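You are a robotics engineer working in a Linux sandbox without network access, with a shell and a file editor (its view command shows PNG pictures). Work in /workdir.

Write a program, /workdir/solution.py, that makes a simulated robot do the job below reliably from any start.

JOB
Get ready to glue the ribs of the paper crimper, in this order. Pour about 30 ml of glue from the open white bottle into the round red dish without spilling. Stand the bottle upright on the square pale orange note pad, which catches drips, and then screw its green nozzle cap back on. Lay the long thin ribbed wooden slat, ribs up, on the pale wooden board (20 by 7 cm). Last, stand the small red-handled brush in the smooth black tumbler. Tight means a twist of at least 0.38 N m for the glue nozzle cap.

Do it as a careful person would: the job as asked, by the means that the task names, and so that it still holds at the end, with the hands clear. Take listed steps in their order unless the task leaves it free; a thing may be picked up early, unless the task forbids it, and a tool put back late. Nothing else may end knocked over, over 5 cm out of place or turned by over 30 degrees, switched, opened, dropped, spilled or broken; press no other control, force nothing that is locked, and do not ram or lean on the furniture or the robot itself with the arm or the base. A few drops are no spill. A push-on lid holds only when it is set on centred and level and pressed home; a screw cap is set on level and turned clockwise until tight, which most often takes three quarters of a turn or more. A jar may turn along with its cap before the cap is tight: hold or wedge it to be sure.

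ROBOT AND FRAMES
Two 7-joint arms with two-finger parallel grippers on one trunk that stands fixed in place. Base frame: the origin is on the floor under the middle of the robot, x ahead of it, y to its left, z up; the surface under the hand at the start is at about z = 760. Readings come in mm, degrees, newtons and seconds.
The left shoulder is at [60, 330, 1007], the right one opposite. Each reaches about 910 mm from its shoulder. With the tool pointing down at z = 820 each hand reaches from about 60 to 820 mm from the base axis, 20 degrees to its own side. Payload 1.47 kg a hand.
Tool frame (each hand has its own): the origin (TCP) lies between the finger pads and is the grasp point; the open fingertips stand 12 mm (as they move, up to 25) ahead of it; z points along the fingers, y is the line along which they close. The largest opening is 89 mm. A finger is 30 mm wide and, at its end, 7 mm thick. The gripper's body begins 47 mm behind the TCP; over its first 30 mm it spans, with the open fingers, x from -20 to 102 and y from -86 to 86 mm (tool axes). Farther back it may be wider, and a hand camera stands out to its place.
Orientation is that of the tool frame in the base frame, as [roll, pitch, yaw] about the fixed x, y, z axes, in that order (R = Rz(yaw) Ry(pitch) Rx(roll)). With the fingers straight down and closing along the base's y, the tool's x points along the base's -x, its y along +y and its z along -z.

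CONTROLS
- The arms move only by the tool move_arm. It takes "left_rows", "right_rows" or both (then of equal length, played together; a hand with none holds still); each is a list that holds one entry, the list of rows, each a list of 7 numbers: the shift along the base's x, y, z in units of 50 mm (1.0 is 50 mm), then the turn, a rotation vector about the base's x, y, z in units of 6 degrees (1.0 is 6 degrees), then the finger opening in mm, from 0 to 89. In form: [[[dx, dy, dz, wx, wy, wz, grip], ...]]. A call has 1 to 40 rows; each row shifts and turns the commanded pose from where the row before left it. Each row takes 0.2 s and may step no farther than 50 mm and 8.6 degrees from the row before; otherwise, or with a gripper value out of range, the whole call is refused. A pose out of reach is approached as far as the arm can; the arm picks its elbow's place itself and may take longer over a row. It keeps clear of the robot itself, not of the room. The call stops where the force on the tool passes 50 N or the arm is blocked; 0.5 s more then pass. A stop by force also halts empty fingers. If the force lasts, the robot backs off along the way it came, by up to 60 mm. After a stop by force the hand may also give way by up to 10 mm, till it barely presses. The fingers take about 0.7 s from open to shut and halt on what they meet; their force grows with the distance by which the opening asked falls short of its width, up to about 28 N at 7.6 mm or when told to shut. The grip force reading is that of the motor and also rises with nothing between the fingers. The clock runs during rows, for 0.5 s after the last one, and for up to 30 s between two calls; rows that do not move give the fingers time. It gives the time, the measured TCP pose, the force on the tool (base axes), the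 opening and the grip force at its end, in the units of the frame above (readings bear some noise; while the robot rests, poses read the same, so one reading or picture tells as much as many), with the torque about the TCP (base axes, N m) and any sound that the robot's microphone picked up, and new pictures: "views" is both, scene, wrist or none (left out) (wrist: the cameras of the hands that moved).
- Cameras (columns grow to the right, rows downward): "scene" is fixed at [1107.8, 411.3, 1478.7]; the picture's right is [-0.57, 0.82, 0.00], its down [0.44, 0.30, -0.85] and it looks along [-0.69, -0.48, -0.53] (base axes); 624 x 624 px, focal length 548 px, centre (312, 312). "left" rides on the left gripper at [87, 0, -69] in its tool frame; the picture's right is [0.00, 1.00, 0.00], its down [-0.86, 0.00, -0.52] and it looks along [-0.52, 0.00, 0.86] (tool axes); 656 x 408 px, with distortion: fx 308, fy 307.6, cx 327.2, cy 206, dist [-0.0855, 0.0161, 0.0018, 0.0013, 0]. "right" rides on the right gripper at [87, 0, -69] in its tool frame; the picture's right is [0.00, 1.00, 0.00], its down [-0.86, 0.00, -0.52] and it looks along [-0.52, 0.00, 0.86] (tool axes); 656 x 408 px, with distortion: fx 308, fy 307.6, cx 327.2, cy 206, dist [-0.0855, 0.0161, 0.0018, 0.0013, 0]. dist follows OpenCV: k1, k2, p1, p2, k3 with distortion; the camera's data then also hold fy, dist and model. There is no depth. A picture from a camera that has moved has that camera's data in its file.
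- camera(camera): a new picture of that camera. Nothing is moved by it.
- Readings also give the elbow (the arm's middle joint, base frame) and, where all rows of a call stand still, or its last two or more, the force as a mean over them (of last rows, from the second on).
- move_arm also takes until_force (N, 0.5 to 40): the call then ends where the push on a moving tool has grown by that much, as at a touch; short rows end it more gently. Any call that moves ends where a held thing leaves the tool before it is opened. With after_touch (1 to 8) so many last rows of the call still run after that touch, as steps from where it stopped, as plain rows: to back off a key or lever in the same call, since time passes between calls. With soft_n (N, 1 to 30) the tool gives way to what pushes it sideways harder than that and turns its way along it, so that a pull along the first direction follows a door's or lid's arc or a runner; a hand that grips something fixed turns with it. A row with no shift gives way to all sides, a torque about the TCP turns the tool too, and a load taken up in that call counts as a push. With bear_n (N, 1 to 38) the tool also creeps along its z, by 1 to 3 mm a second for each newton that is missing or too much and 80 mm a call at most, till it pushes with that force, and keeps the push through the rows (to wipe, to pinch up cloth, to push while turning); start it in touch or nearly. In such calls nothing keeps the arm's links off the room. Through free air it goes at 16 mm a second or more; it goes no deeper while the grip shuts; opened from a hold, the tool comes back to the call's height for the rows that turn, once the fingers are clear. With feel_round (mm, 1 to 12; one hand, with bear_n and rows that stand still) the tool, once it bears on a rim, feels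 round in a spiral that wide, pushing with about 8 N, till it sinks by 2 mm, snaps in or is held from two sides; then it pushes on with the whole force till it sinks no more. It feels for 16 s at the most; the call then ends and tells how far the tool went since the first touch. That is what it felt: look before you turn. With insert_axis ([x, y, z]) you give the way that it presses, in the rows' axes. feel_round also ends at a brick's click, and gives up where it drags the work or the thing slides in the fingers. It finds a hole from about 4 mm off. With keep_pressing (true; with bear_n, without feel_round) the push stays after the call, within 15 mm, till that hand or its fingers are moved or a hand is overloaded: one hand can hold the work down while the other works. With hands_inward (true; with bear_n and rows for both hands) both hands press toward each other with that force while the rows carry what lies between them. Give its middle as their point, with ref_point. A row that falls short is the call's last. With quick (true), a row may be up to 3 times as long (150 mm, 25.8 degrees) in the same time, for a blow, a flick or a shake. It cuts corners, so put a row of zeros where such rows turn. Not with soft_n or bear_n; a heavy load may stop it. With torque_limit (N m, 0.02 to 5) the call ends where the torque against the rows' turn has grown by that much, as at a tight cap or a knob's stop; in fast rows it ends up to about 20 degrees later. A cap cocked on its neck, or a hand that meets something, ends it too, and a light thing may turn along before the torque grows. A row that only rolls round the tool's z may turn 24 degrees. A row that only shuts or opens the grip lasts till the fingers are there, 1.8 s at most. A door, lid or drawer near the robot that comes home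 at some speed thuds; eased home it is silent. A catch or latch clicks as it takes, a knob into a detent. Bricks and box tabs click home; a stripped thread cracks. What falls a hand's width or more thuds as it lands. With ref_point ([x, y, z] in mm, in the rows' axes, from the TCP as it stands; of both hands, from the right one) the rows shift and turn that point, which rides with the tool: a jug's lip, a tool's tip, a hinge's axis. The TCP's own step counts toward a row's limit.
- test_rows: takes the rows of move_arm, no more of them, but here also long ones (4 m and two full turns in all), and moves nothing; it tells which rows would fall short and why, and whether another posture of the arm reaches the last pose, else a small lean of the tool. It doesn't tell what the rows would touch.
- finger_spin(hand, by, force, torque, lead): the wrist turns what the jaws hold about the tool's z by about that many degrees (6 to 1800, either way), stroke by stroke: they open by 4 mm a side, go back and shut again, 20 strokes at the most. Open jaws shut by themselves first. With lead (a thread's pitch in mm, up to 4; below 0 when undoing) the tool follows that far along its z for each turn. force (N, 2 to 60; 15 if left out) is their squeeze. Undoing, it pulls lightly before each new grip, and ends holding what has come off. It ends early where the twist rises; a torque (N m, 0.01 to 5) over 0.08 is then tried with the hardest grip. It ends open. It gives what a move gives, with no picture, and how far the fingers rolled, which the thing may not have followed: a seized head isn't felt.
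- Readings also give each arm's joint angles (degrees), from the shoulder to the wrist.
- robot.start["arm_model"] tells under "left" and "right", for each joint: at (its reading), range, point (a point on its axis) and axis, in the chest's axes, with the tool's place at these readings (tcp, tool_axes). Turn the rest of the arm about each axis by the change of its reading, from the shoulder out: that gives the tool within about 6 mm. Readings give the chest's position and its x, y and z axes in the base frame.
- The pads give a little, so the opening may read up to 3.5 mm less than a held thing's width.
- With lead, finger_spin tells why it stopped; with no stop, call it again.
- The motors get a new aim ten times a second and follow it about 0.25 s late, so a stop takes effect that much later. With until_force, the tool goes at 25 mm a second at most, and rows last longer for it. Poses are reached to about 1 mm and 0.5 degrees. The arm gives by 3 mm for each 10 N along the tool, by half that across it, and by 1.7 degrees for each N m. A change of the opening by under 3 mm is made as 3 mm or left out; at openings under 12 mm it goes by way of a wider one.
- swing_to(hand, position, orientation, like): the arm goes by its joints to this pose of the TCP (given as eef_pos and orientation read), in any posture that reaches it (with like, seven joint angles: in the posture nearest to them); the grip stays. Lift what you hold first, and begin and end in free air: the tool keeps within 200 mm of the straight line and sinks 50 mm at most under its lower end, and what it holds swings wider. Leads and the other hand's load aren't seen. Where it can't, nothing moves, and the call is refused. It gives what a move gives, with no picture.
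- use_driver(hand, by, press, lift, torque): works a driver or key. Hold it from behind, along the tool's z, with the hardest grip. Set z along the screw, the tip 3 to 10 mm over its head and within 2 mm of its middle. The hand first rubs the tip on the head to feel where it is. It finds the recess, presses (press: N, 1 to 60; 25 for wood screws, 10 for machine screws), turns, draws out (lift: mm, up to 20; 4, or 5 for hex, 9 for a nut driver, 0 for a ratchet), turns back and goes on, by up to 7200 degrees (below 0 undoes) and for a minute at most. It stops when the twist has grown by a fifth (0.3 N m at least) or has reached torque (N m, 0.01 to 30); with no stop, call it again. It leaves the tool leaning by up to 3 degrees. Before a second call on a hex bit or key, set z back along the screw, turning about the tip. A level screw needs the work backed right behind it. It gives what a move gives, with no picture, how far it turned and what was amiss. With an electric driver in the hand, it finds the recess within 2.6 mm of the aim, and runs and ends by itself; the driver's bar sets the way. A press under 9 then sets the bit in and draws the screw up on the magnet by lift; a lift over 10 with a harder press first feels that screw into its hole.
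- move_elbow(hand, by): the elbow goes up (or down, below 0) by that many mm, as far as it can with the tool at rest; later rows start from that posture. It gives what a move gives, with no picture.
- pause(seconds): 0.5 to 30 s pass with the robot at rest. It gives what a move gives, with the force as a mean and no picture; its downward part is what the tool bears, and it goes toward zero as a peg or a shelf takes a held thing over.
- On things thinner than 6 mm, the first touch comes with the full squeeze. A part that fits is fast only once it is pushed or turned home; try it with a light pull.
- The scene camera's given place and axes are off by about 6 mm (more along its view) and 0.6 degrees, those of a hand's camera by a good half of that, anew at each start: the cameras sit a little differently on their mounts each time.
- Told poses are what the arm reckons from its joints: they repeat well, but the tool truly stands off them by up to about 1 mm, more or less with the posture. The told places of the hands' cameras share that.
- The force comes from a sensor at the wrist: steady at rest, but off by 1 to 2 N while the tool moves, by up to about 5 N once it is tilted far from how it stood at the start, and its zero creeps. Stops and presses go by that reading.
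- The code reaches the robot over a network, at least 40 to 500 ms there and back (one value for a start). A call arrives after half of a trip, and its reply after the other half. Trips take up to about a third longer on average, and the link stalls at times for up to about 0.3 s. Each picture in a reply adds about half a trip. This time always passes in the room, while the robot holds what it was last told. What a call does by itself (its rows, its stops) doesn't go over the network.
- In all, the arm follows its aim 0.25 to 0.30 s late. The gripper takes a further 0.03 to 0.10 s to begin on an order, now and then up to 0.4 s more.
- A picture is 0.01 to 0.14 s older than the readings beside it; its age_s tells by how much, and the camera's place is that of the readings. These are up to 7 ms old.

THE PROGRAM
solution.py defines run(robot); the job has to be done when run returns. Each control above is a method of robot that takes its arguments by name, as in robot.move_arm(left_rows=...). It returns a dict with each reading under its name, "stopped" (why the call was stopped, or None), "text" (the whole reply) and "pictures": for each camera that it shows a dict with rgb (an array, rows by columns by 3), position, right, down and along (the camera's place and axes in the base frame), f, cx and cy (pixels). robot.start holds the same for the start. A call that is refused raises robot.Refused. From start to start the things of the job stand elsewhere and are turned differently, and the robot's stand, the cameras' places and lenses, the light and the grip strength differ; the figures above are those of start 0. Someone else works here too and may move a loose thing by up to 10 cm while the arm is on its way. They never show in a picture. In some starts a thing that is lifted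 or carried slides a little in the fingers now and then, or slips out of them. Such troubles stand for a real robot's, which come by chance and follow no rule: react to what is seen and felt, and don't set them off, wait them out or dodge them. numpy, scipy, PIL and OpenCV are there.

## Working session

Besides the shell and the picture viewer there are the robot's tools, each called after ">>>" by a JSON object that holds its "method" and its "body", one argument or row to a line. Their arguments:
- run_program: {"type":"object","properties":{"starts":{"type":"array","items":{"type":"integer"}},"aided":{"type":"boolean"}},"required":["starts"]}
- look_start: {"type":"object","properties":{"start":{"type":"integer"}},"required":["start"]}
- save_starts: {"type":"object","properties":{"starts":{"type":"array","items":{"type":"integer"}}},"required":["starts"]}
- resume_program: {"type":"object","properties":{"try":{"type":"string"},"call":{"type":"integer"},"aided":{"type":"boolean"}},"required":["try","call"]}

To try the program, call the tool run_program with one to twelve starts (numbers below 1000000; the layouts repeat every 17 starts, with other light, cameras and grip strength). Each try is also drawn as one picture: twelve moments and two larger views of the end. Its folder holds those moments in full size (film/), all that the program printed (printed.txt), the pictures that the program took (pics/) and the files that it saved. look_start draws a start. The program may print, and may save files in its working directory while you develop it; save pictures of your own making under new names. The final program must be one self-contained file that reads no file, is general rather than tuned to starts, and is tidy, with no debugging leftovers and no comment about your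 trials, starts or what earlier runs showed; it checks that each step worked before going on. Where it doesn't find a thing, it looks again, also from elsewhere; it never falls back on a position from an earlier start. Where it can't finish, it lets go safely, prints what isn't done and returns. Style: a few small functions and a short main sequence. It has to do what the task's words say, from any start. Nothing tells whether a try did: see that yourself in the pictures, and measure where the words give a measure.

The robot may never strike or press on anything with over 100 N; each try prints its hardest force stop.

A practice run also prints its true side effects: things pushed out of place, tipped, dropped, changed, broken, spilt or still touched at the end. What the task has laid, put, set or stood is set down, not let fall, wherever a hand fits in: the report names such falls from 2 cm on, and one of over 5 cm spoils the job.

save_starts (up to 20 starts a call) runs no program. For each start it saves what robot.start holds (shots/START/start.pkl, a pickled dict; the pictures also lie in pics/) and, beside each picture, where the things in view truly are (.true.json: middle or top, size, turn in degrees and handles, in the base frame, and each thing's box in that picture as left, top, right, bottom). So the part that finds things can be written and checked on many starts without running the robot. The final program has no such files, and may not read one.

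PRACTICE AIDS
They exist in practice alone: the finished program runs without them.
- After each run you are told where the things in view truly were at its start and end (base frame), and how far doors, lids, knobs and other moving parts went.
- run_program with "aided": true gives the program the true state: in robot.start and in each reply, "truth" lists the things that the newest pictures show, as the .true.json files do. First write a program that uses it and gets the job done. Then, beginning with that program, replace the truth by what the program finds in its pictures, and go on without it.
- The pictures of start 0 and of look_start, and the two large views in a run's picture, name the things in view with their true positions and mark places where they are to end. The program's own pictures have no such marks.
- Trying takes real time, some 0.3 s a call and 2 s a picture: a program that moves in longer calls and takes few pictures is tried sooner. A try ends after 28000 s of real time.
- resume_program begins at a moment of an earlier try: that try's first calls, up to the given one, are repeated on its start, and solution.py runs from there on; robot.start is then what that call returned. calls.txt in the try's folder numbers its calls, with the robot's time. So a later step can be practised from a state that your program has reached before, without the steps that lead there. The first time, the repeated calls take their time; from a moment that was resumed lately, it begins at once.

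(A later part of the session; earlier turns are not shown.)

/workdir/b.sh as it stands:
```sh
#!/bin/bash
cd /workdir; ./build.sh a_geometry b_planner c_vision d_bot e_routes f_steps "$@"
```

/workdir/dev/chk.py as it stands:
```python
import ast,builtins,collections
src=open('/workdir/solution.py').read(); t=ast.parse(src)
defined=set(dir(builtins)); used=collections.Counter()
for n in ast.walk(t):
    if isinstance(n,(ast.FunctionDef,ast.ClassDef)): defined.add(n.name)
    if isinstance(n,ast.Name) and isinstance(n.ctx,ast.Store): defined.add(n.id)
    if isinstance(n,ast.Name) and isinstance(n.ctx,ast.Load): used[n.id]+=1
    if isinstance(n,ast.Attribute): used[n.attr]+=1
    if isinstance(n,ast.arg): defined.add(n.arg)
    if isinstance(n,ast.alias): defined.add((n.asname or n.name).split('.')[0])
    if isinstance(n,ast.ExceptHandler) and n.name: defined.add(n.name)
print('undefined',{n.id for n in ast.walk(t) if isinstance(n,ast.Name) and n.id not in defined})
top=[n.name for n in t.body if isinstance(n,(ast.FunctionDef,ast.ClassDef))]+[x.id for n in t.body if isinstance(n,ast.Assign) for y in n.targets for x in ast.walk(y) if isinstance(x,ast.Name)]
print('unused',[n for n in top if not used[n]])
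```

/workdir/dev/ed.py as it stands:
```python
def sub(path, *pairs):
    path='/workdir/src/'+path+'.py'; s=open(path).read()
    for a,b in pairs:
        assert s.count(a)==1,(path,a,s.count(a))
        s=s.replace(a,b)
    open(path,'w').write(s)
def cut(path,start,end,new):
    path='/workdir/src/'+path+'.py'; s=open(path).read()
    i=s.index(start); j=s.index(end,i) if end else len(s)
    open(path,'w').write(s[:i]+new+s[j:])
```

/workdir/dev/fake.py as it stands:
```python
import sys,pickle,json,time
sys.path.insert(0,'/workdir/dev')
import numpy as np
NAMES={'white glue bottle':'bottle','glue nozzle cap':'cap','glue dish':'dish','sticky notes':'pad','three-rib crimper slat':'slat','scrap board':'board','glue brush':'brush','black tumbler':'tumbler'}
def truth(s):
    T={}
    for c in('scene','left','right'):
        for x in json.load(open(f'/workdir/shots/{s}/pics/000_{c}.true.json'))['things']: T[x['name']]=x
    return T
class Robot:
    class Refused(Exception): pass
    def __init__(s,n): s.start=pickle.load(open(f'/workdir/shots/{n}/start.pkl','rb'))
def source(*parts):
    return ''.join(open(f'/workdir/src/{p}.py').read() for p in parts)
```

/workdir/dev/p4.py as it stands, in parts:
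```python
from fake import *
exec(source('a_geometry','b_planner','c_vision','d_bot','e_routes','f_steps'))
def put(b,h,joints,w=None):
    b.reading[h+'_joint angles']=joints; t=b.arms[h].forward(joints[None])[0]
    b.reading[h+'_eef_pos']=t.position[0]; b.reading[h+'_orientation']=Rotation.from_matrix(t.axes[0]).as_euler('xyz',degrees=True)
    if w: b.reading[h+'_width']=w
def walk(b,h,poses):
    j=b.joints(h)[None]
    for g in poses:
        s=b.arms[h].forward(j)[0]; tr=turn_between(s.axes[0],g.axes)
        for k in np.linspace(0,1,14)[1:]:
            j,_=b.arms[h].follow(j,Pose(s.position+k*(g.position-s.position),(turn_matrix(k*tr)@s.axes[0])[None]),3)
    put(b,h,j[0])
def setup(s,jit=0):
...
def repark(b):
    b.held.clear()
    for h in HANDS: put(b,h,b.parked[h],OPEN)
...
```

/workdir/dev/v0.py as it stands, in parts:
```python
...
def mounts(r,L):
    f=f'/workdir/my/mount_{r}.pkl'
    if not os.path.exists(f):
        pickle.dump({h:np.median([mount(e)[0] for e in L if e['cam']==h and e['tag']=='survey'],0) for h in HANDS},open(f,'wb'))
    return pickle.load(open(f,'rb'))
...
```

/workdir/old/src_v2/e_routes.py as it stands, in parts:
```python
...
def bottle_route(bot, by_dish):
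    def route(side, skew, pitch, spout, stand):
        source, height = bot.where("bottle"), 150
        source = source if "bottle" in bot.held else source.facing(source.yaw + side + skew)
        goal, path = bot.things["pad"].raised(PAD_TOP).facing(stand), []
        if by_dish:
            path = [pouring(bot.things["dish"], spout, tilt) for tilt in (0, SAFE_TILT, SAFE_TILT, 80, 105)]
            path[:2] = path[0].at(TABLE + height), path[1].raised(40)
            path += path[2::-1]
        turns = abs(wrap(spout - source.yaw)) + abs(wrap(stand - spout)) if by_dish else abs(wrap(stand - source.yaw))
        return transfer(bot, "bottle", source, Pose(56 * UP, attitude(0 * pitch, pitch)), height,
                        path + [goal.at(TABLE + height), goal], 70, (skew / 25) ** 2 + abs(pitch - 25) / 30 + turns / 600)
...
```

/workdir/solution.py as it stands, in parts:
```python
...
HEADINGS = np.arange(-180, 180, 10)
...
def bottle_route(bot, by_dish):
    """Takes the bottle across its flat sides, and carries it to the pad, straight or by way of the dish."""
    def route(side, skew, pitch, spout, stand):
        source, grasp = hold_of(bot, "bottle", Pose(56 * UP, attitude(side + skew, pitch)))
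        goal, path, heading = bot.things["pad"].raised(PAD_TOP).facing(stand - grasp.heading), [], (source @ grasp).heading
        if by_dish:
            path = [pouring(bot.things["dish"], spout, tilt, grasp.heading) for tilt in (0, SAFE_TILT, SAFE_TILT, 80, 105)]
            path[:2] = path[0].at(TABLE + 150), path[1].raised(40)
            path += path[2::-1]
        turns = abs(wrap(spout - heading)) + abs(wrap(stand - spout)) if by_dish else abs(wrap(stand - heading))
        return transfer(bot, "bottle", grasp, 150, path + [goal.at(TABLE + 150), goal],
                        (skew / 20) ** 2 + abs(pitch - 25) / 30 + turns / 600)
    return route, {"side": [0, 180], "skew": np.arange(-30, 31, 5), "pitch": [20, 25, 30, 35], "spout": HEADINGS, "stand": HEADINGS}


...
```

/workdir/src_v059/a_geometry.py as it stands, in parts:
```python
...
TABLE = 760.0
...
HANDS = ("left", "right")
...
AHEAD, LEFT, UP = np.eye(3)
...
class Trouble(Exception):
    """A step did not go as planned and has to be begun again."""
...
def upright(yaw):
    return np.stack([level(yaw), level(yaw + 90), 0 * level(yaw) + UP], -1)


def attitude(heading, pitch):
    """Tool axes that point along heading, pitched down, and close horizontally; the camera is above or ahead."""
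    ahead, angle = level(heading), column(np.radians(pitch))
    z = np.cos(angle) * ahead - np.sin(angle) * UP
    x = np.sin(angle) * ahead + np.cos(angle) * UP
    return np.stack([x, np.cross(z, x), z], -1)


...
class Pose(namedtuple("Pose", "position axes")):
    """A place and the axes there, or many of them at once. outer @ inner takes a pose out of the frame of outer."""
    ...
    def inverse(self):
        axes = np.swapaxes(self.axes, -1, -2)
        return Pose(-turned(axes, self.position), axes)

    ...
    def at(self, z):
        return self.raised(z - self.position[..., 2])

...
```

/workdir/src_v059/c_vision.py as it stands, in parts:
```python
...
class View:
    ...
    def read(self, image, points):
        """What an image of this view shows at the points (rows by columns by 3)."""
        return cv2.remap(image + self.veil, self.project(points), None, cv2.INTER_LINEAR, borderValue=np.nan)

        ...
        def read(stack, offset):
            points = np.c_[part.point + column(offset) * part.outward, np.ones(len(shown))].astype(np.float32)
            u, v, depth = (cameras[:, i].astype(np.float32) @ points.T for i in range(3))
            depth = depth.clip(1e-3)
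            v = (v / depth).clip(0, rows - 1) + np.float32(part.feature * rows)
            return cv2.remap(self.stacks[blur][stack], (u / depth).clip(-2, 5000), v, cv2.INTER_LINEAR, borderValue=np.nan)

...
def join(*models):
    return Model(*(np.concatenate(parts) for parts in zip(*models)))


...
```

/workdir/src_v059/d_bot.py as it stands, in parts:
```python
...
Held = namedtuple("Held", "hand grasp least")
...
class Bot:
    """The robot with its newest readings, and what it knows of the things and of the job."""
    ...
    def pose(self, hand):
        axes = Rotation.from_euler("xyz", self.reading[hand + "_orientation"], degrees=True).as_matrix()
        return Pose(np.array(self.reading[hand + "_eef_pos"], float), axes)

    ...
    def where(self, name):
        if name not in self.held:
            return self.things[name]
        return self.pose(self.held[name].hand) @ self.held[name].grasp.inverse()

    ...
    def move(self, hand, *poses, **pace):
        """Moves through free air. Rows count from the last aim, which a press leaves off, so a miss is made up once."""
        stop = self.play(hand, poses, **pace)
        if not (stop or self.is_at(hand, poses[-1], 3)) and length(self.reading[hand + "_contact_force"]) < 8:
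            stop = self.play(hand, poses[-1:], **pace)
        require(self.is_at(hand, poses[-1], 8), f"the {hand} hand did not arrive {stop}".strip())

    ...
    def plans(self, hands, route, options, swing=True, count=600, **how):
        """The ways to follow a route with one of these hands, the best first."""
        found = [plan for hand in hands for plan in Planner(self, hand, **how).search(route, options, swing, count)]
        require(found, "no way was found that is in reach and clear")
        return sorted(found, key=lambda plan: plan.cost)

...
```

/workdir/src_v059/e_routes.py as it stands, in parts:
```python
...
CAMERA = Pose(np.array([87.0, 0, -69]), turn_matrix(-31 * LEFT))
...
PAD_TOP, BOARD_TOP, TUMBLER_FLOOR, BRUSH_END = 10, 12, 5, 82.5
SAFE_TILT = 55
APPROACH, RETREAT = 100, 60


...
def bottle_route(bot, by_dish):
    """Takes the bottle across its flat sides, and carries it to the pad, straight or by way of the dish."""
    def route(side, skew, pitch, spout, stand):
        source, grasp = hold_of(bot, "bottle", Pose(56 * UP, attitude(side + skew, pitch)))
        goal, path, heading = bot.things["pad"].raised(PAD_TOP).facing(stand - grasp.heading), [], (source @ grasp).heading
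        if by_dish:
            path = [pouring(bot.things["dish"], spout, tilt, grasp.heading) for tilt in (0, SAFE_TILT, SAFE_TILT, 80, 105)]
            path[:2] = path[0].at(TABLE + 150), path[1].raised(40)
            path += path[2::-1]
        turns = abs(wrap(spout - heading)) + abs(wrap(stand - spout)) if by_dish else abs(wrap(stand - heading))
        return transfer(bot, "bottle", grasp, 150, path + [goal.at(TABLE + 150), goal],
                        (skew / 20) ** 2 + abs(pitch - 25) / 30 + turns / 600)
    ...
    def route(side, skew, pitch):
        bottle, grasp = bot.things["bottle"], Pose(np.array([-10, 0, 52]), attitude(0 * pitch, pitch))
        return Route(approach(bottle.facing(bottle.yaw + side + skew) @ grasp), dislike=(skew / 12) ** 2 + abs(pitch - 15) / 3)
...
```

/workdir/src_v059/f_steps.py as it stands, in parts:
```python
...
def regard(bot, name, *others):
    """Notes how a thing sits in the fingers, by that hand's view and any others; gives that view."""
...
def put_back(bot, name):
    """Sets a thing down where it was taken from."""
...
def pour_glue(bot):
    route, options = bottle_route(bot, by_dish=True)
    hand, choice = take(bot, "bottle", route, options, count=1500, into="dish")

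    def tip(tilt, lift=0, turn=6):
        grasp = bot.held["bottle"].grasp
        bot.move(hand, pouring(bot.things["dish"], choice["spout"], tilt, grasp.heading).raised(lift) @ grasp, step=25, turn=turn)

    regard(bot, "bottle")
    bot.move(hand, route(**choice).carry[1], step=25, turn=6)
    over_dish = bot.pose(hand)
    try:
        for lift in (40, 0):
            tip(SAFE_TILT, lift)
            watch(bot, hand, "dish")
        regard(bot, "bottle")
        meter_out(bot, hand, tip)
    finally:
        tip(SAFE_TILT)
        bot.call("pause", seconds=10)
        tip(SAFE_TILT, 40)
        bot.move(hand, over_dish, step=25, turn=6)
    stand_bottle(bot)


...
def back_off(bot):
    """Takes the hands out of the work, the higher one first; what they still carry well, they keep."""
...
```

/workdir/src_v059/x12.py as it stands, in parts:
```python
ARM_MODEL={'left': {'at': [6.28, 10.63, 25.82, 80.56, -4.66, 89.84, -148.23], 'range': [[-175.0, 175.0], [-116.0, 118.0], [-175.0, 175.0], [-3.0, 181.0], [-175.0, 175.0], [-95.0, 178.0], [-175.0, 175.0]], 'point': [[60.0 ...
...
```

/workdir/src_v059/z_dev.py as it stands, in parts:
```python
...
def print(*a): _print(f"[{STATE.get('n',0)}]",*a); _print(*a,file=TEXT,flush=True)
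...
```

```bash
cd /workdir/dev && export OMP_NUM_THREADS=1 OPENBLAS_NUM_THREADS=1 && python - <<'E'
from ed import *
sub('e_routes',
 ("SAFE_TILT = 55\n", "SAFE_TILT = 55\nBOTTLE_WAIST, BOTTLE_LIFT = 56, 195  # lifted so, it clears the tumbler even if it slides in the fingers\n"),
 ('Pose(56 * UP, attitude(side + skew, pitch))','Pose(BOTTLE_WAIST * UP, attitude(side + skew, pitch))'),
 ('path[0].at(TABLE + 150), path[1]','path[0].at(TABLE + BOTTLE_LIFT), path[1]'),
 ('grasp, 150, path + [goal.at(TABLE + 150), goal]','grasp, BOTTLE_LIFT, path + [goal.at(TABLE + BOTTLE_LIFT), goal]'))
sub('f_steps',
 ('''    regard(bot, "bottle")
    bot.move(hand, route(**choice).carry[1], step=25, turn=6)
''','''    regard(bot, "bottle")
    if bot.held["bottle"].grasp.position[2] > BOTTLE_WAIST + 20:
        put_back(bot, "bottle")
        raise Trouble("the bottle has slid in the fingers")
    bot.move(hand, *route(**choice).carry[:2], step=25, turn=6)
'''))
E
cat > q1.py <<'E'
import p4
from p4 import *
for s in map(int,sys.argv[1:]):
    b=setup(s); out=[]
    for lift in (150,195):
        p4.BOTTLE_LIFT=lift; repark(b)
        try:
            r,o=bottle_route(b,True); pl=b.plans(HANDS,r,o,handled='bottle',into='dish',count=1500)[0]
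            R=r(**pl.choice); h=pl.hand; put(b,h,pl.first,40); walk(b,h,R.take+R.carry[:-2]); b.held['bottle']=Held(h,R.grasp)
            r,o=bottle_route(b,False); p2=b.plans([h],r,o,swing=False,handled='bottle')[0]
            out.append(f'{lift}: {pl.cost:.2f} {p2.cost:.2f} {h} pitch {pl.choice["pitch"]} skew {pl.choice["skew"]}')
        except Trouble as e: out.append(f'{lift}: FAIL')
    print(s,' | '.join(out),flush=True)
E
(timeout 500 python q1.py 0 1 2 3 4 5 6 7 8 > /tmp/a.txt &  timeout 500 python q1.py 9 10 11 12 13 14 15 16 > /tmp/b.txt; wait); cat /tmp/a.txt /tmp/b.txt
```

```text
Traceback (most recent call last):
  File "/workdir/dev/q1.py", line 9, in <module>
    R=r(**pl.choice); h=pl.hand; put(b,h,pl.first,40); walk(b,h,R.take+R.carry[:-2]); b.held['bottle']=Held(h,R.grasp)
                                                                                                       ~~~~^^^^^^^^^^^
TypeError: Held.__new__() missing 1 required positional argument: 'least'
Traceback (most recent call last):
  File "/workdir/dev/q1.py", line 9, in <module>
    R=r(**pl.choice); h=pl.hand; put(b,h,pl.first,40); walk(b,h,R.take+R.carry[:-2]); b.held['bottle']=Held(h,R.grasp)
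                                                                                                       ~~~~^^^^^^^^^^^
TypeError: Held.__new__() missing 1 required positional argument: 'least'
```

```bash
cd /workdir/dev && export OMP_NUM_THREADS=1 OPENBLAS_NUM_THREADS=1 && sed -i 's/Held(h,R.grasp)/Held(h,R.grasp,0)/' q1.py && (timeout 500 python q1.py 0 1 2 3 4 5 6 7 8 > /tmp/a.txt &  timeout 500 python q1.py 9 10 11 12 13 14 15 16 > /tmp/b.txt; wait); cat /tmp/a.txt /tmp/b.txt
```

```text
0 150: 0.84 0.02 right pitch 30 skew -5 | 195: 0.73 0.00 right pitch 25 skew -10
1 150: 0.59 0.04 left pitch 30 skew 5 | 195: 0.47 0.06 left pitch 25 skew 5
2 150: 5.43 0.93 left pitch 35 skew -30 | 195: 5.48 0.90 left pitch 35 skew -30
3 150: 0.54 0.07 left pitch 30 skew 0 | 195: 0.50 0.03 left pitch 25 skew 0
4 150: 1.19 0.04 left pitch 30 skew -10 | 195: 1.77 0.00 left pitch 35 skew 15
5 150: 0.46 0.02 left pitch 25 skew 0 | 195: 0.45 0.07 left pitch 25 skew 0
6 150: 1.57 0.10 left pitch 30 skew -20 | 195: 1.09 0.12 left pitch 30 skew -15
7 150: 0.67 0.00 right pitch 30 skew 5 | 195: 0.46 0.02 right pitch 25 skew 0
8 150: 0.96 0.02 right pitch 30 skew 5 | 195: 1.03 0.00 right pitch 30 skew 5
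9 150: 4.43 1.82 left pitch 35 skew 25 | 195: 5.92 4.42 left pitch 30 skew 10
10 150: 1.73 0.13 left pitch 25 skew 20 | 195: 1.87 0.08 left pitch 35 skew 15
11 150: 0.53 0.02 right pitch 25 skew 0 | 195: 0.50 0.03 right pitch 25 skew -5
12 150: 1.17 0.77 left pitch 25 skew -10 | 195: 0.77 0.33 left pitch 30 skew 0
13 150: 0.81 0.06 right pitch 30 skew -10 | 195: 0.77 0.00 right pitch 30 skew -10
14 150: 10.13 0.07 left pitch 35 skew 25 | 195: 6.18 0.09 left pitch 35 skew -25
15 150: 3.13 0.50 right pitch 30 skew -25 | 195: 3.82 0.04 right pitch 35 skew -20
16 150: 0.58 0.07 left pitch 30 skew 5 | 195: 0.40 0.03 left pitch 25 skew -5
```

```bash
cd /workdir/dev && export OMP_NUM_THREADS=1 OPENBLAS_NUM_THREADS=1 && python - <<'E'
from ed import *
sub('e_routes',
 ("def route(side, skew, pitch, spout, stand):","def route(side, skew, pitch, spout, stand, height):"),
 ('path[0].at(TABLE + BOTTLE_LIFT), path[1]','path[0].at(TABLE + height), path[1]'),
 ('grasp, BOTTLE_LIFT, path + [goal.at(TABLE + BOTTLE_LIFT), goal]','grasp, height, path + [goal.at(TABLE + height), goal]'),
 ('abs(pitch - 25) / 30 + turns / 600)','abs(pitch - 25) / 30 + turns / 600 + (BOTTLE_LIFT - height) / 12)'),
 ('"pitch": [20, 25, 30, 35], "spout": HEADINGS, "stand": HEADINGS}','"pitch": [20, 25, 30, 35], "spout": HEADINGS, "stand": HEADINGS,\n                   "height": BOTTLE_LIFT - np.array([0, 0, 0, 0, 20, 45])}'))
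E
cat > q1.py <<'E'
import p4
from p4 import *
for s in map(int,sys.argv[1:]):
    b=setup(s); out=[]
    for k in range(3):
        repark(b)
        try:
            r,o=bottle_route(b,True); pl=b.plans(HANDS,r,o,handled='bottle',into='dish',count=1500)[0]
            R=r(**pl.choice); h=pl.hand; put(b,h,pl.first,40); walk(b,h,R.take+R.carry[:-2]); b.held['bottle']=Held(h,R.grasp,0)
            r,o=bottle_route(b,False); p2=b.plans([h],r,o,swing=False,handled='bottle')[0]
            out.append(f'{pl.cost:.2f} {p2.cost:.2f} {h} p{pl.choice["pitch"]} s{pl.choice["skew"]} h{pl.choice["height"]}/{p2.choice["height"]}')
        except Trouble as e: out.append(f'FAIL')
    print(s,' | '.join(out),flush=True)
E
(timeout 500 python q1.py 0 1 2 3 4 5 6 7 8 > /tmp/a.txt &  timeout 500 python q1.py 9 10 11 12 13 14 15 16 > /tmp/b.txt; wait); cat /tmp/a.txt /tmp/b.txt; cd ..; ./b.sh; python dev/chk.py; diff solution.py solution_v059.py
```

```text
0 0.82 0.13 right p25 s-5 h195/195 | 0.93 0.02 right p20 s-10 h195/195 | 0.65 0.16 right p25 s-5 h195/195
1 0.42 0.04 left p25 s0 h195/195 | 0.40 0.15 left p25 s0 h195/195 | 0.56 0.16 left p25 s-5 h195/195
2 5.44 0.06 left p35 s-30 h195/195 | 5.71 0.06 left p35 s-30 h195/195 | 8.19 0.01 right p35 s-10 h195/195
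3 0.62 0.36 left p20 s0 h195/195 | 0.55 0.20 left p25 s5 h195/195 | 0.47 0.22 left p25 s0 h195/195
4 1.17 0.24 left p25 s-10 h195/195 | 0.85 0.07 left p30 s0 h195/195 | 0.93 0.02 left p30 s0 h195/195
5 0.59 0.04 left p25 s-10 h195/195 | 0.41 0.16 left p25 s-5 h195/195 | 0.59 0.07 left p25 s-5 h195/195
6 1.20 0.08 left p30 s-15 h195/195 | 1.11 0.16 left p30 s-15 h195/195 | 1.66 0.14 left p35 s-15 h195/195
7 0.45 0.06 right p25 s0 h195/195 | 0.44 0.02 right p25 s0 h195/195 | 0.60 0.05 right p25 s5 h195/195
8 1.31 0.10 right p30 s15 h195/195 | 0.83 0.05 right p25 s10 h195/195 | 1.20 0.00 right p30 s5 h195/195
9 4.07 0.08 left p30 s15 h195/195 | 3.70 0.53 left p30 s25 h195/195 | 6.20 0.36 left p35 s10 h195/195
10 1.89 0.02 left p35 s15 h195/195 | 2.09 0.12 right p35 s15 h195/195 | 1.87 0.25 left p30 s15 h195/195
11 0.49 0.10 right p25 s0 h195/195 | 0.53 0.10 right p25 s0 h195/195 | 0.63 0.17 right p25 s-5 h195/195
12 0.82 0.08 left p30 s0 h195/195 | 1.57 0.27 left p35 s0 h195/195 | 1.20 0.20 left p30 s0 h195/195
13 0.80 0.17 right p30 s-10 h195/195 | 0.73 0.05 right p30 s-10 h195/195 | 0.76 0.09 right p25 s-5 h195/195
14 2.80 0.09 left p25 s-30 h195/195 | 3.41 0.04 left p35 s-30 h195/195 | 3.03 0.13 left p30 s-30 h195/195
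15 2.15 0.31 right p25 s-25 h195/195 | 2.80 0.10 right p35 s-25 h195/195 | 4.06 0.02 right p35 s-25 h195/195
16 0.57 0.00 left p20 s0 h195/195 | 0.42 0.06 left p25 s0 h195/195 | 0.58 0.04 left p20 s0 h195/195
1436 ../solution.py
undefined set()
unused ['run']
768d767
< BOTTLE_WAIST, BOTTLE_LIFT = 56, 195  # lifted so, it clears the tumbler even if it slides in the fingers
811,812c810,811
<     def route(side, skew, pitch, spout, stand, height):
<         source, grasp = hold_of(bot, "bottle", Pose(BOTTLE_WAIST * UP, attitude(side + skew, pitch)))
---
>     def route(side, skew, pitch, spout, stand):
>         source, grasp = hold_of(bot, "bottle", Pose(56 * UP, attitude(side + skew, pitch)))
816c815
<             path[:2] = path[0].at(TABLE + height), path[1].raised(40)
---
>             path[:2] = path[0].at(TABLE + 150), path[1].raised(40)
819,822c818,820
<         return transfer(bot, "bottle", grasp, height, path + [goal.at(TABLE + height), goal],
<                         (skew / 20) ** 2 + abs(pitch - 25) / 30 + turns / 600 + (BOTTLE_LIFT - height) / 12)
<     return route, {"side": [0, 180], "skew": np.arange(-30, 31, 5), "pitch": [20, 25, 30, 35], "spout": HEADINGS, "stand": HEADINGS,
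<                    "height": BOTTLE_LIFT - np.array([0, 0, 0, 0, 20, 45])}
---
>         return transfer(bot, "bottle", grasp, 150, path + [goal.at(TABLE + 150), goal],
>                         (skew / 20) ** 2 + abs(pitch - 25) / 30 + turns / 600)
>     return route, {"side": [0, 180], "skew": np.arange(-30, 31, 5), "pitch": [20, 25, 30, 35], "spout": HEADINGS, "stand": HEADINGS}
1141,1144c1139
<     if bot.held["bottle"].grasp.position[2] > BOTTLE_WAIST + 20:
<         put_back(bot, "bottle")
<         raise Trouble("the bottle has slid in the fingers")
<     bot.move(hand, *route(**choice).carry[:2], step=25, turn=6)
---
>     bot.move(hand, route(**choice).carry[1], step=25, turn=6)
```

```bash
cd /workdir && cp solution.py solution_v060.py && cp -r src src_v060
```

```text
(no output)
```

>>> {"method": "run_program", "body": {
  "starts": [648,651]
}}

```text
start 648: the program ran to its end; ended at 637 s after 317 calls; force stops 0; side effects: none; picture: runs/067_start648/film.png
truly, at the start (base frame, mm): white glue bottle middle [696.0, 71.0, 823.0], turned 165.0 degrees; glue dish middle [310.0, 55.0, 783.0], turned -45.0 degrees; sticky notes middle [356.0, -150.0, 765.0], turned -145.0 degrees; three-rib crimper slat middle [642.0, -54.0, 762.0], turned 169.0 degrees; scrap board middle [602.0, -236.0, 766.0], turned 78.0 degrees; glue brush middle [409.0, -345.0, 765.0], turned 140.0 degrees; black tumbler middle [510.0, 76.0, 823.0], turned 175.0 degrees; glue nozzle cap middle [460.0, -50.0, 783.0], turned 90.0 degrees
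truly, at the end (base frame, mm): white glue bottle middle [354.0, -152.0, 833.0], turned 88.0 degrees; glue dish middle [310.0, 55.0, 783.0], turned -45.0 degrees; sticky notes middle [357.0, -150.0, 765.0], turned -145.0 degrees; three-rib crimper slat middle [600.0, -234.0, 774.0], turned 78.0 degrees; scrap board middle [602.0, -236.0, 766.0], turned 78.0 degrees; glue brush middle [518.0, 62.0, 847.0], turned -67.0 degrees; black tumbler middle [510.0, 76.0, 823.0], turned 175.0 degrees; glue stick cap middle [480.0, 480.0, 842.0], turned 90.0 degrees; glue stick middle [480.0, 480.0, 804.0], turned 90.0 degrees; bone folder middle [390.0, 530.0, 763.0], turned 90.0 degrees; yardstick middle [320.0, 650.0, 761.0], turned 90.0 degrees; spring clamp arm middle [432.0, 699.0, 773.0], turned to -0.0 degrees (shut 0.0, open 36.0); finished prop bag middle [550.0, -600.0, 783.0]; glue nozzle cap middle [354.0, -152.0, 907.0], turned -174.0 degrees; spring clamp middle [463.0, 695.0, 773.0], turned 90.0 degrees
truly, parts that move: stapler arm turns from 0 (shut) to 9 (open) degrees: -0 at the start, -0 to -0 on the way, -0 at the end; binder clip handle turns from 0 (shut) to 42 (open) degrees: -0 at the start, -0 to -0 on the way, -0 at the end; binder clip handle turns from 0 (shut) to 42 (open) degrees: -0 at the start, -0 to -0 on the way, -0 at the end; binder clip handle turns from 0 (shut) to 42 (open) degrees: -0 at the start, -0 to -0 on the way, -0 at the end; spring clamp arm turns from 0 (shut) to 36 (open) degrees: -0 at the start, -0 to -0 on the way, -0 at the end; left glasses arm turns from 0 (shut) to 72 (open) degrees: 0 at the start, 0 to 0 on the way, 0 at the end
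Done, with about 31 ml of glue in the dish.

start 651: the program ran to its end; ended at 781 s after 369 calls; force stops 0; side effects: none; picture: runs/067_start651/film.png
truly, at the start (base frame, mm): white glue bottle middle [371.0, 104.0, 823.0], turned 93.0 degrees; glue dish middle [414.0, 291.0, 783.0], turned 158.0 degrees; sticky notes middle [458.0, 39.0, 765.0], turned 85.0 degrees; three-rib crimper slat middle [701.0, 38.0, 762.0], turned 90.0 degrees; scrap board middle [527.0, -140.0, 766.0], turned 85.0 degrees; glue brush middle [336.0, -236.0, 765.0], turned 68.0 degrees; black tumbler middle [634.0, -48.0, 823.0], turned -79.0 degrees; glue nozzle cap middle [410.0, -50.0, 783.0], turned 90.0 degrees; stapler arm middle [535.0, 271.0, 801.0], turned to -0.0 degrees (shut 0.0, open 9.0); glue stick cap middle [430.0, 480.0, 842.0], turned 90.0 degrees; stapler middle [535.0, 270.0, 776.0], turned 98.0 degrees; glue stick middle [430.0, 480.0, 804.0], turned 90.0 degrees; binder clip handle middle [612.0, 361.0, 779.0], turned to -0.0 degrees (shut 0.0, open 42.0); eraser middle [640.0, 220.0, 766.0], turned 120.0 degrees; binder clip middle [614.0, 361.0, 767.0], turned 110.0 degrees; binder clip handle middle [655.0, 332.0, 779.0], turned to -0.0 degrees (shut 0.0, open 42.0)
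truly, at the end (base frame, mm): white glue bottle middle [457.0, 36.0, 833.0], turned 29.0 degrees; glue dish middle [414.0, 291.0, 783.0], turned 158.0 degrees; sticky notes middle [458.0, 39.0, 765.0], turned 85.0 degrees; three-rib crimper slat middle [526.0, -139.0, 774.0], turned 85.0 degrees; scrap board middle [527.0, -140.0, 766.0], turned 85.0 degrees; glue brush middle [641.0, -32.0, 847.0], turned 56.0 degrees; black tumbler middle [634.0, -48.0, 823.0], turned -79.0 degrees; glue stick cap middle [430.0, 480.0, 842.0], turned 90.0 degrees; glue stick middle [430.0, 480.0, 804.0], turned 90.0 degrees; bone folder middle [340.0, 530.0, 763.0], turned 90.0 degrees; finished prop bag middle [500.0, -600.0, 783.0]; yardstick middle [270.0, 650.0, 761.0], turned 90.0 degrees; spring clamp arm middle [382.0, 699.0, 773.0], turned to -0.0 degrees (shut 0.0, open 36.0); spring clamp middle [413.0, 695.0, 773.0], turned 90.0 degrees; stapler arm middle [535.0, 271.0, 801.0], turned to -0.0 degrees (shut 0.0, open 9.0); stapler middle [535.0, 270.0, 776.0], turned 98.0 degrees
truly, parts that move: stapler arm turns from 0 (shut) to 9 (open) degrees: -0 at the start, -0 to -0 on the way, -0 at the end; binder clip handle turns from 0 (shut) to 42 (open) degrees: -0 at the start, -0 to -0 on the way, -0 at the end; binder clip handle turns from 0 (shut) to 42 (open) degrees: -0 at the start, -0 to -0 on the way, -0 at the end; spring clamp arm turns from 0 (shut) to 36 (open) degrees: -0 at the start, -0 to -0 on the way, -0 at the end; binder clip handle turns from 0 (shut) to 42 (open) degrees: -0 at the start, -0 to -0 on the way, -0 at the end; left glasses arm turns from 0 (shut) to 72 (open) degrees: 0 at the start, 0 to 0 on the way, 0 at the end
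Beginning again: the bottle slipped.
Done, with about 32 ml of glue in the dish.
```

View /workdir/runs/067_start651/film.png

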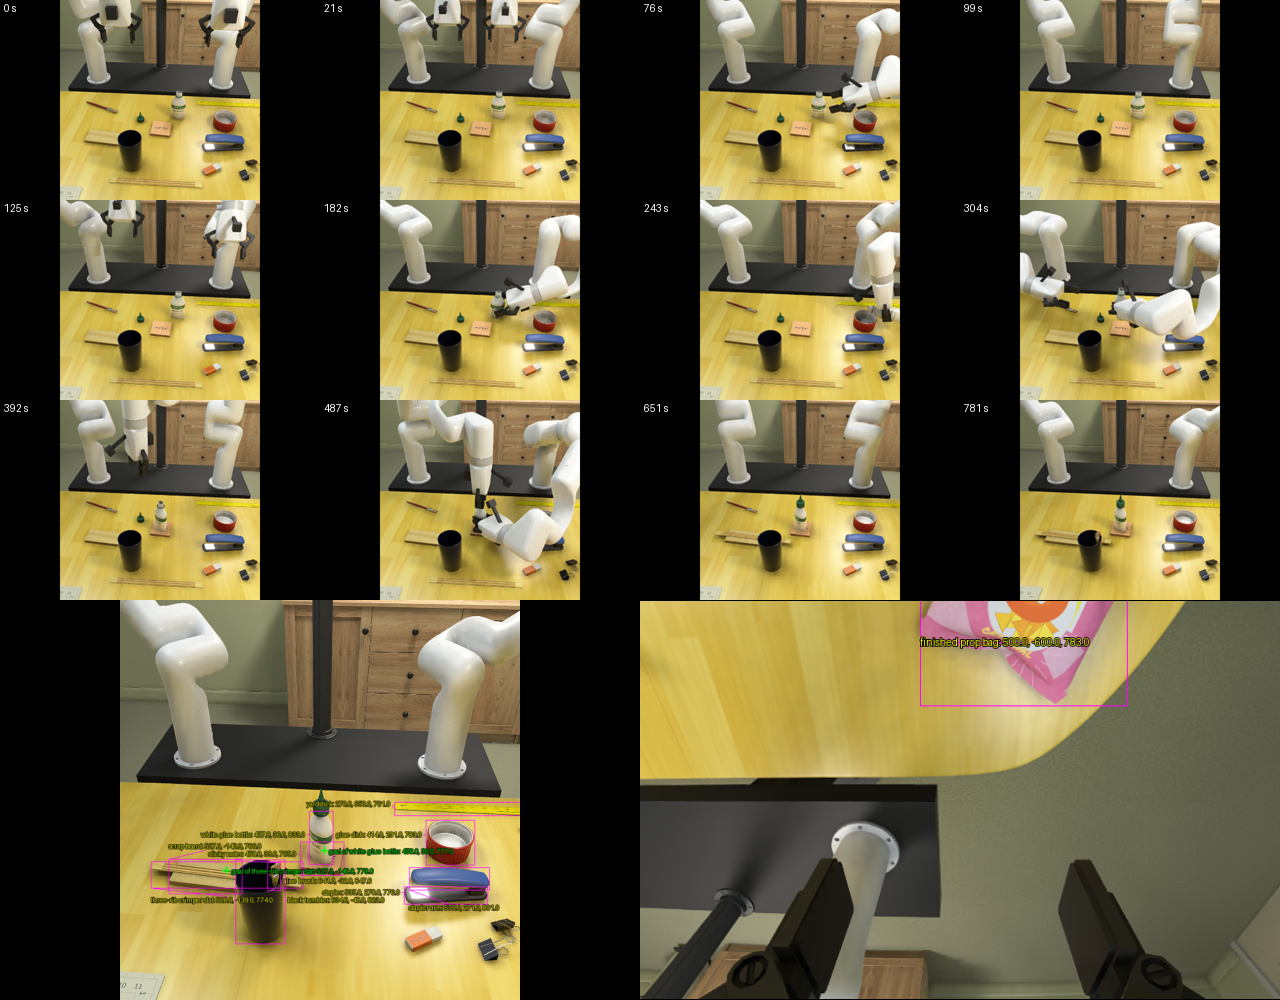

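```bash
cd /workdir; cat build.sh; head -60 src/x12.py; echo ------; head -50 src/x11.py; echo -----; head -40 src/x10.py; sed -n 20,60p runs/067_start651/calls.txt
```

```text
#!/bin/bash
cd /workdir/src; cat $(for p in "$@"; do echo $p.py; done) > ../solution.py; python -m py_compile ../solution.py && wc -l ../solution.py

ARM_MODEL={'left': {'at': [6.28, 10.63, 25.82, 80.56, -4.66, 89.84, -148.23], 'range': [[-175.0, 175.0], [-116.0, 118.0], [-175.0, 175.0], [-3.0, 181.0], [-175.0, 175.0], [-95.0, 178.0], [-175.0, 175.0]], 'point': [[60.0, 330.0, 0.0], [60.0, 330.0, 0.0], [113.7, 324.1, 288.0], [157.4, 296.3, 279.3], [452.1, 121.4, 355.6], [452.1, 121.4, 355.6], [516.8, 81.4, 258.7]], 'axis': [[0.0, 0.0, -1.0], [0.1094, 0.994, 0.0], [-0.1833, 0.0202, -0.9828], [0.524, 0.8479, -0.0803], [-0.8506, 0.5259, 0.0025], [0.5259, 0.8506, 0.0008], [-0.0007, -0.0006, 1.0]], 'slides': [False, False, False, False, False, False, False], 'tcp': [516.9, 81.5, 108.9], 'tool_axes': [[-1.0, -0.0008, -0.0007], [-0.0008, 1.0, 0.0006], [0.0007, 0.0006, -1.0]]}, 'right': {'at': [70.27, -38.07, -25.89, 105.95, -16.38, 108.4, -136.1], 'range': [[-175.0, 175.0], [-116.0, 118.0], [-175.0, 175.0], [-3.0, 181.0], [-175.0, 175.0], [-95.0, 178.0], [-175.0, 175.0]], 'point': [[60.0, -330.0, 0.0], [60.0, -330.0, 0.0], [-1.0, -500.1, 230.7], [33.2, -472.8, 259.8], [265.2, -279.3, 438.8], [265.2, -279.3, 438.8], [319.8, -226.3, 341.9]], 'axis': [[0.0, 0.0, 1.0], [-0.9413, 0.3375, 0.0], [-0.2081, -0.5804, 0.7873], [-0.7308, 0.6272, 0.2692], [0.6822, 0.6588, 0.317], [-0.6951, 0.7189, 0.0019], [-0.0003, 0.0024, -1.0]], 'slides': [False, False, False, False, False, False, False], 'tcp': [319.7, -225.9, 192.2], 'tool_axes': [[-1.0, -0.0024, 0.0003], [-0.0024, 1.0, 0.0024], [-0.0003, 0.0024, -1.0]]}}
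def run(robot):
    robot.start.setdefault('arm_model',ARM_MODEL); robot.start.setdefault('chest position',[-0.0, 0.1, 1007.1])
    bot=Bot(robot); STATE['bot']=bot; print(robot.start['text'])
    for n,(x,y,a) in dict(bottle=(522,-167,30),dish=(411,86,0),tumbler=(566,114,0),cap=(410,-50,0),board=(542,-325,-77)).items():
        bot.things[n]=Pose(np.array([x,y,TABLE]),upright(a))
    bot.held['bottle']=Held('left',bot.things['bottle'].inverse()@bot.pose('left').at(816),36); bot.grip['left']=0
    for h in HANDS: bot.mounts[h]=[CAMERA.position]*3; bot.casts[h]=[np.ones(3)]*3
    if AWAY:
        bot.held['bottle']=bot.held['bottle']._replace(least=2)
        bot.move('left',bot.pose('left').raised(120),Pose(bot.pose('left').raised(120).position+[-60,150,0],upright(20)@bot.pose('left').axes),step=25)
        bot.held['bottle']=bot.held['bottle']._replace(least=36)
    try:
        back_off(bot); print(bot.held)
    except Exception: print(traceback.format_exc())
AWAY=1
------
STEPS=STEPS[:2]
ROUNDS=4
-----
STATIONS = np.array([(640, 170, 1030), (480, 130, 1030), (260, 110, 1060), (380, 290, 1030), (560, 440, 1030), (480, 480, 1060), (330, 500, 1100)])
def run(robot):
    bot=Bot(robot)
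    for station in STATIONS:
        for side in HANDS:
            try:
                go_to(bot, side, station * [1, bot.arms[side].sign, 1], 60); bot.view(side)
            except Trouble as e: print(station,side,e)
    pickle.dump(LOG,open('log.pkl','wb'))
20 32.7 s camera
21 35.3 s swing_to
22 38.1 s swing_to
23 70.9 s swing_to
24 71.3 s camera
25 73.9 s move_arm
26 74.5 s camera
27 76.2 s move_arm
28 76.8 s camera
29 78.5 s move_arm
30 79.0 s camera
31 80.8 s move_arm
32 82.9 s move_arm
33 84.8 s move_arm
34 86.7 s pause
35 88.8 s move_arm
36 90.5 s move_arm
37 92.4 s move_arm
38 94.2 s move_arm
39 95.4 s move_arm
40 98.1 s swing_to
41 99.3 s move_arm
42 100.5 s move_arm
43 101.7 s move_arm
44 102.9 s move_arm
45 104.2 s move_arm
46 105.5 s move_arm
47 107.8 s swing_to
48 108.3 s camera
49 111.2 s swing_to
50 111.6 s camera
51 113.9 s swing_to
52 114.3 s camera
53 116.7 s swing_to
54 117.2 s camera
55 119.2 s swing_to
56 119.7 s camera
57 121.9 s swing_to
58 122.5 s camera
59 124.5 s swing_to
60 125.0 s camera
```

```bash
cd /workdir && python - <<'E'
s=open('src/x12.py').read().split('\n')[1]
open('src/x13.py','w').write('\n'+s+'''
def run(robot):
    robot.start.setdefault('arm_model',ARM_MODEL); robot.start.setdefault('chest position',[-0.0, 0.1, 1007.1])
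    bot=Bot(robot)
    for n,(x,y,a) in dict(bottle=(696,71,-15),dish=(310,55,0),tumbler=(510,76,0),cap=(460,-50,0),board=(602,-236,78),pad=(356,-150,35)).items():
        bot.things[n]=Pose(np.array([x,y,TABLE]),upright(a))
    bot.held['bottle']=Held('right',bot.things['bottle'].inverse()@bot.pose('right').at(816),36); bot.grip['right']=0
    for h in HANDS: bot.mounts[h]=[CAMERA.position]*3; bot.casts[h]=[np.ones(3)]*3
    old=regard
    def loud(*a):
        v=old(*a); print('grasp',bot.held['bottle'].grasp.position.round(1),'bottle up',bot.where('bottle').axes[:,2].round(3)); return v
    globals()['regard']=loud
    try:
        pour_glue(bot)
    except Trouble as t:
        print('trouble',t); back_off(bot)
    print(bot.held,bot.things['bottle'].position)
''')
E
./b.sh x13
```

```text
1454 ../solution.py
```

>>> {"method": "resume_program", "body": {
  "try": "064_start648",
  "call": 33
}}

```text
start 648: the program ran to its end; ended at 118 s after 15 calls; force stops 0; side effects: none; picture: runs/068_start648/film.png
truly, at the start (base frame, mm): white glue bottle middle [696.0, 71.0, 823.0], turned 165.0 degrees; glue dish middle [310.0, 55.0, 783.0], turned -45.0 degrees; sticky notes middle [356.0, -150.0, 765.0], turned -145.0 degrees; three-rib crimper slat middle [642.0, -54.0, 762.0], turned 169.0 degrees; scrap board middle [602.0, -236.0, 766.0], turned 78.0 degrees; glue brush middle [409.0, -345.0, 765.0], turned 140.0 degrees; black tumbler middle [510.0, 76.0, 823.0], turned 175.0 degrees; glue nozzle cap middle [460.0, -50.0, 783.0], turned 90.0 degrees
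truly, at the end (base frame, mm): white glue bottle middle [699.0, 71.0, 823.0], turned 161.0 degrees; glue dish middle [310.0, 55.0, 783.0], turned -45.0 degrees; sticky notes middle [356.0, -150.0, 765.0], turned -145.0 degrees; three-rib crimper slat middle [642.0, -54.0, 762.0], turned 169.0 degrees; scrap board middle [602.0, -236.0, 766.0], turned 78.0 degrees; glue brush middle [409.0, -345.0, 765.0], turned 140.0 degrees; black tumbler middle [510.0, 76.0, 823.0], turned 175.0 degrees; bone folder middle [390.0, 530.0, 763.0], turned 90.0 degrees; yardstick middle [320.0, 650.0, 761.0], turned 90.0 degrees; spring clamp arm middle [432.0, 699.0, 773.0], turned to -0.0 degrees (shut 0.0, open 36.0); finished prop bag middle [550.0, -600.0, 783.0]; spring clamp middle [463.0, 695.0, 773.0], turned 90.0 degrees
truly, parts that move: stapler arm turns from 0 (shut) to 9 (open) degrees: -0 at the start, -0 to -0 on the way, -0 at the end; spring clamp arm turns from 0 (shut) to 36 (open) degrees: -0 at the start, -0 to -0 on the way, -0 at the end
grasp [-3.9 -2.  94.5] bottle up [ 0.021 -0.004  1.   ]
trouble the bottle has slid in the fingers
{} [697.71610831  72.90603055 762.63830345]
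```

```bash
cd /workdir && ./b.sh && cmp solution.py solution_v060.py && echo same
```

```text
1436 ../solution.py
same
```

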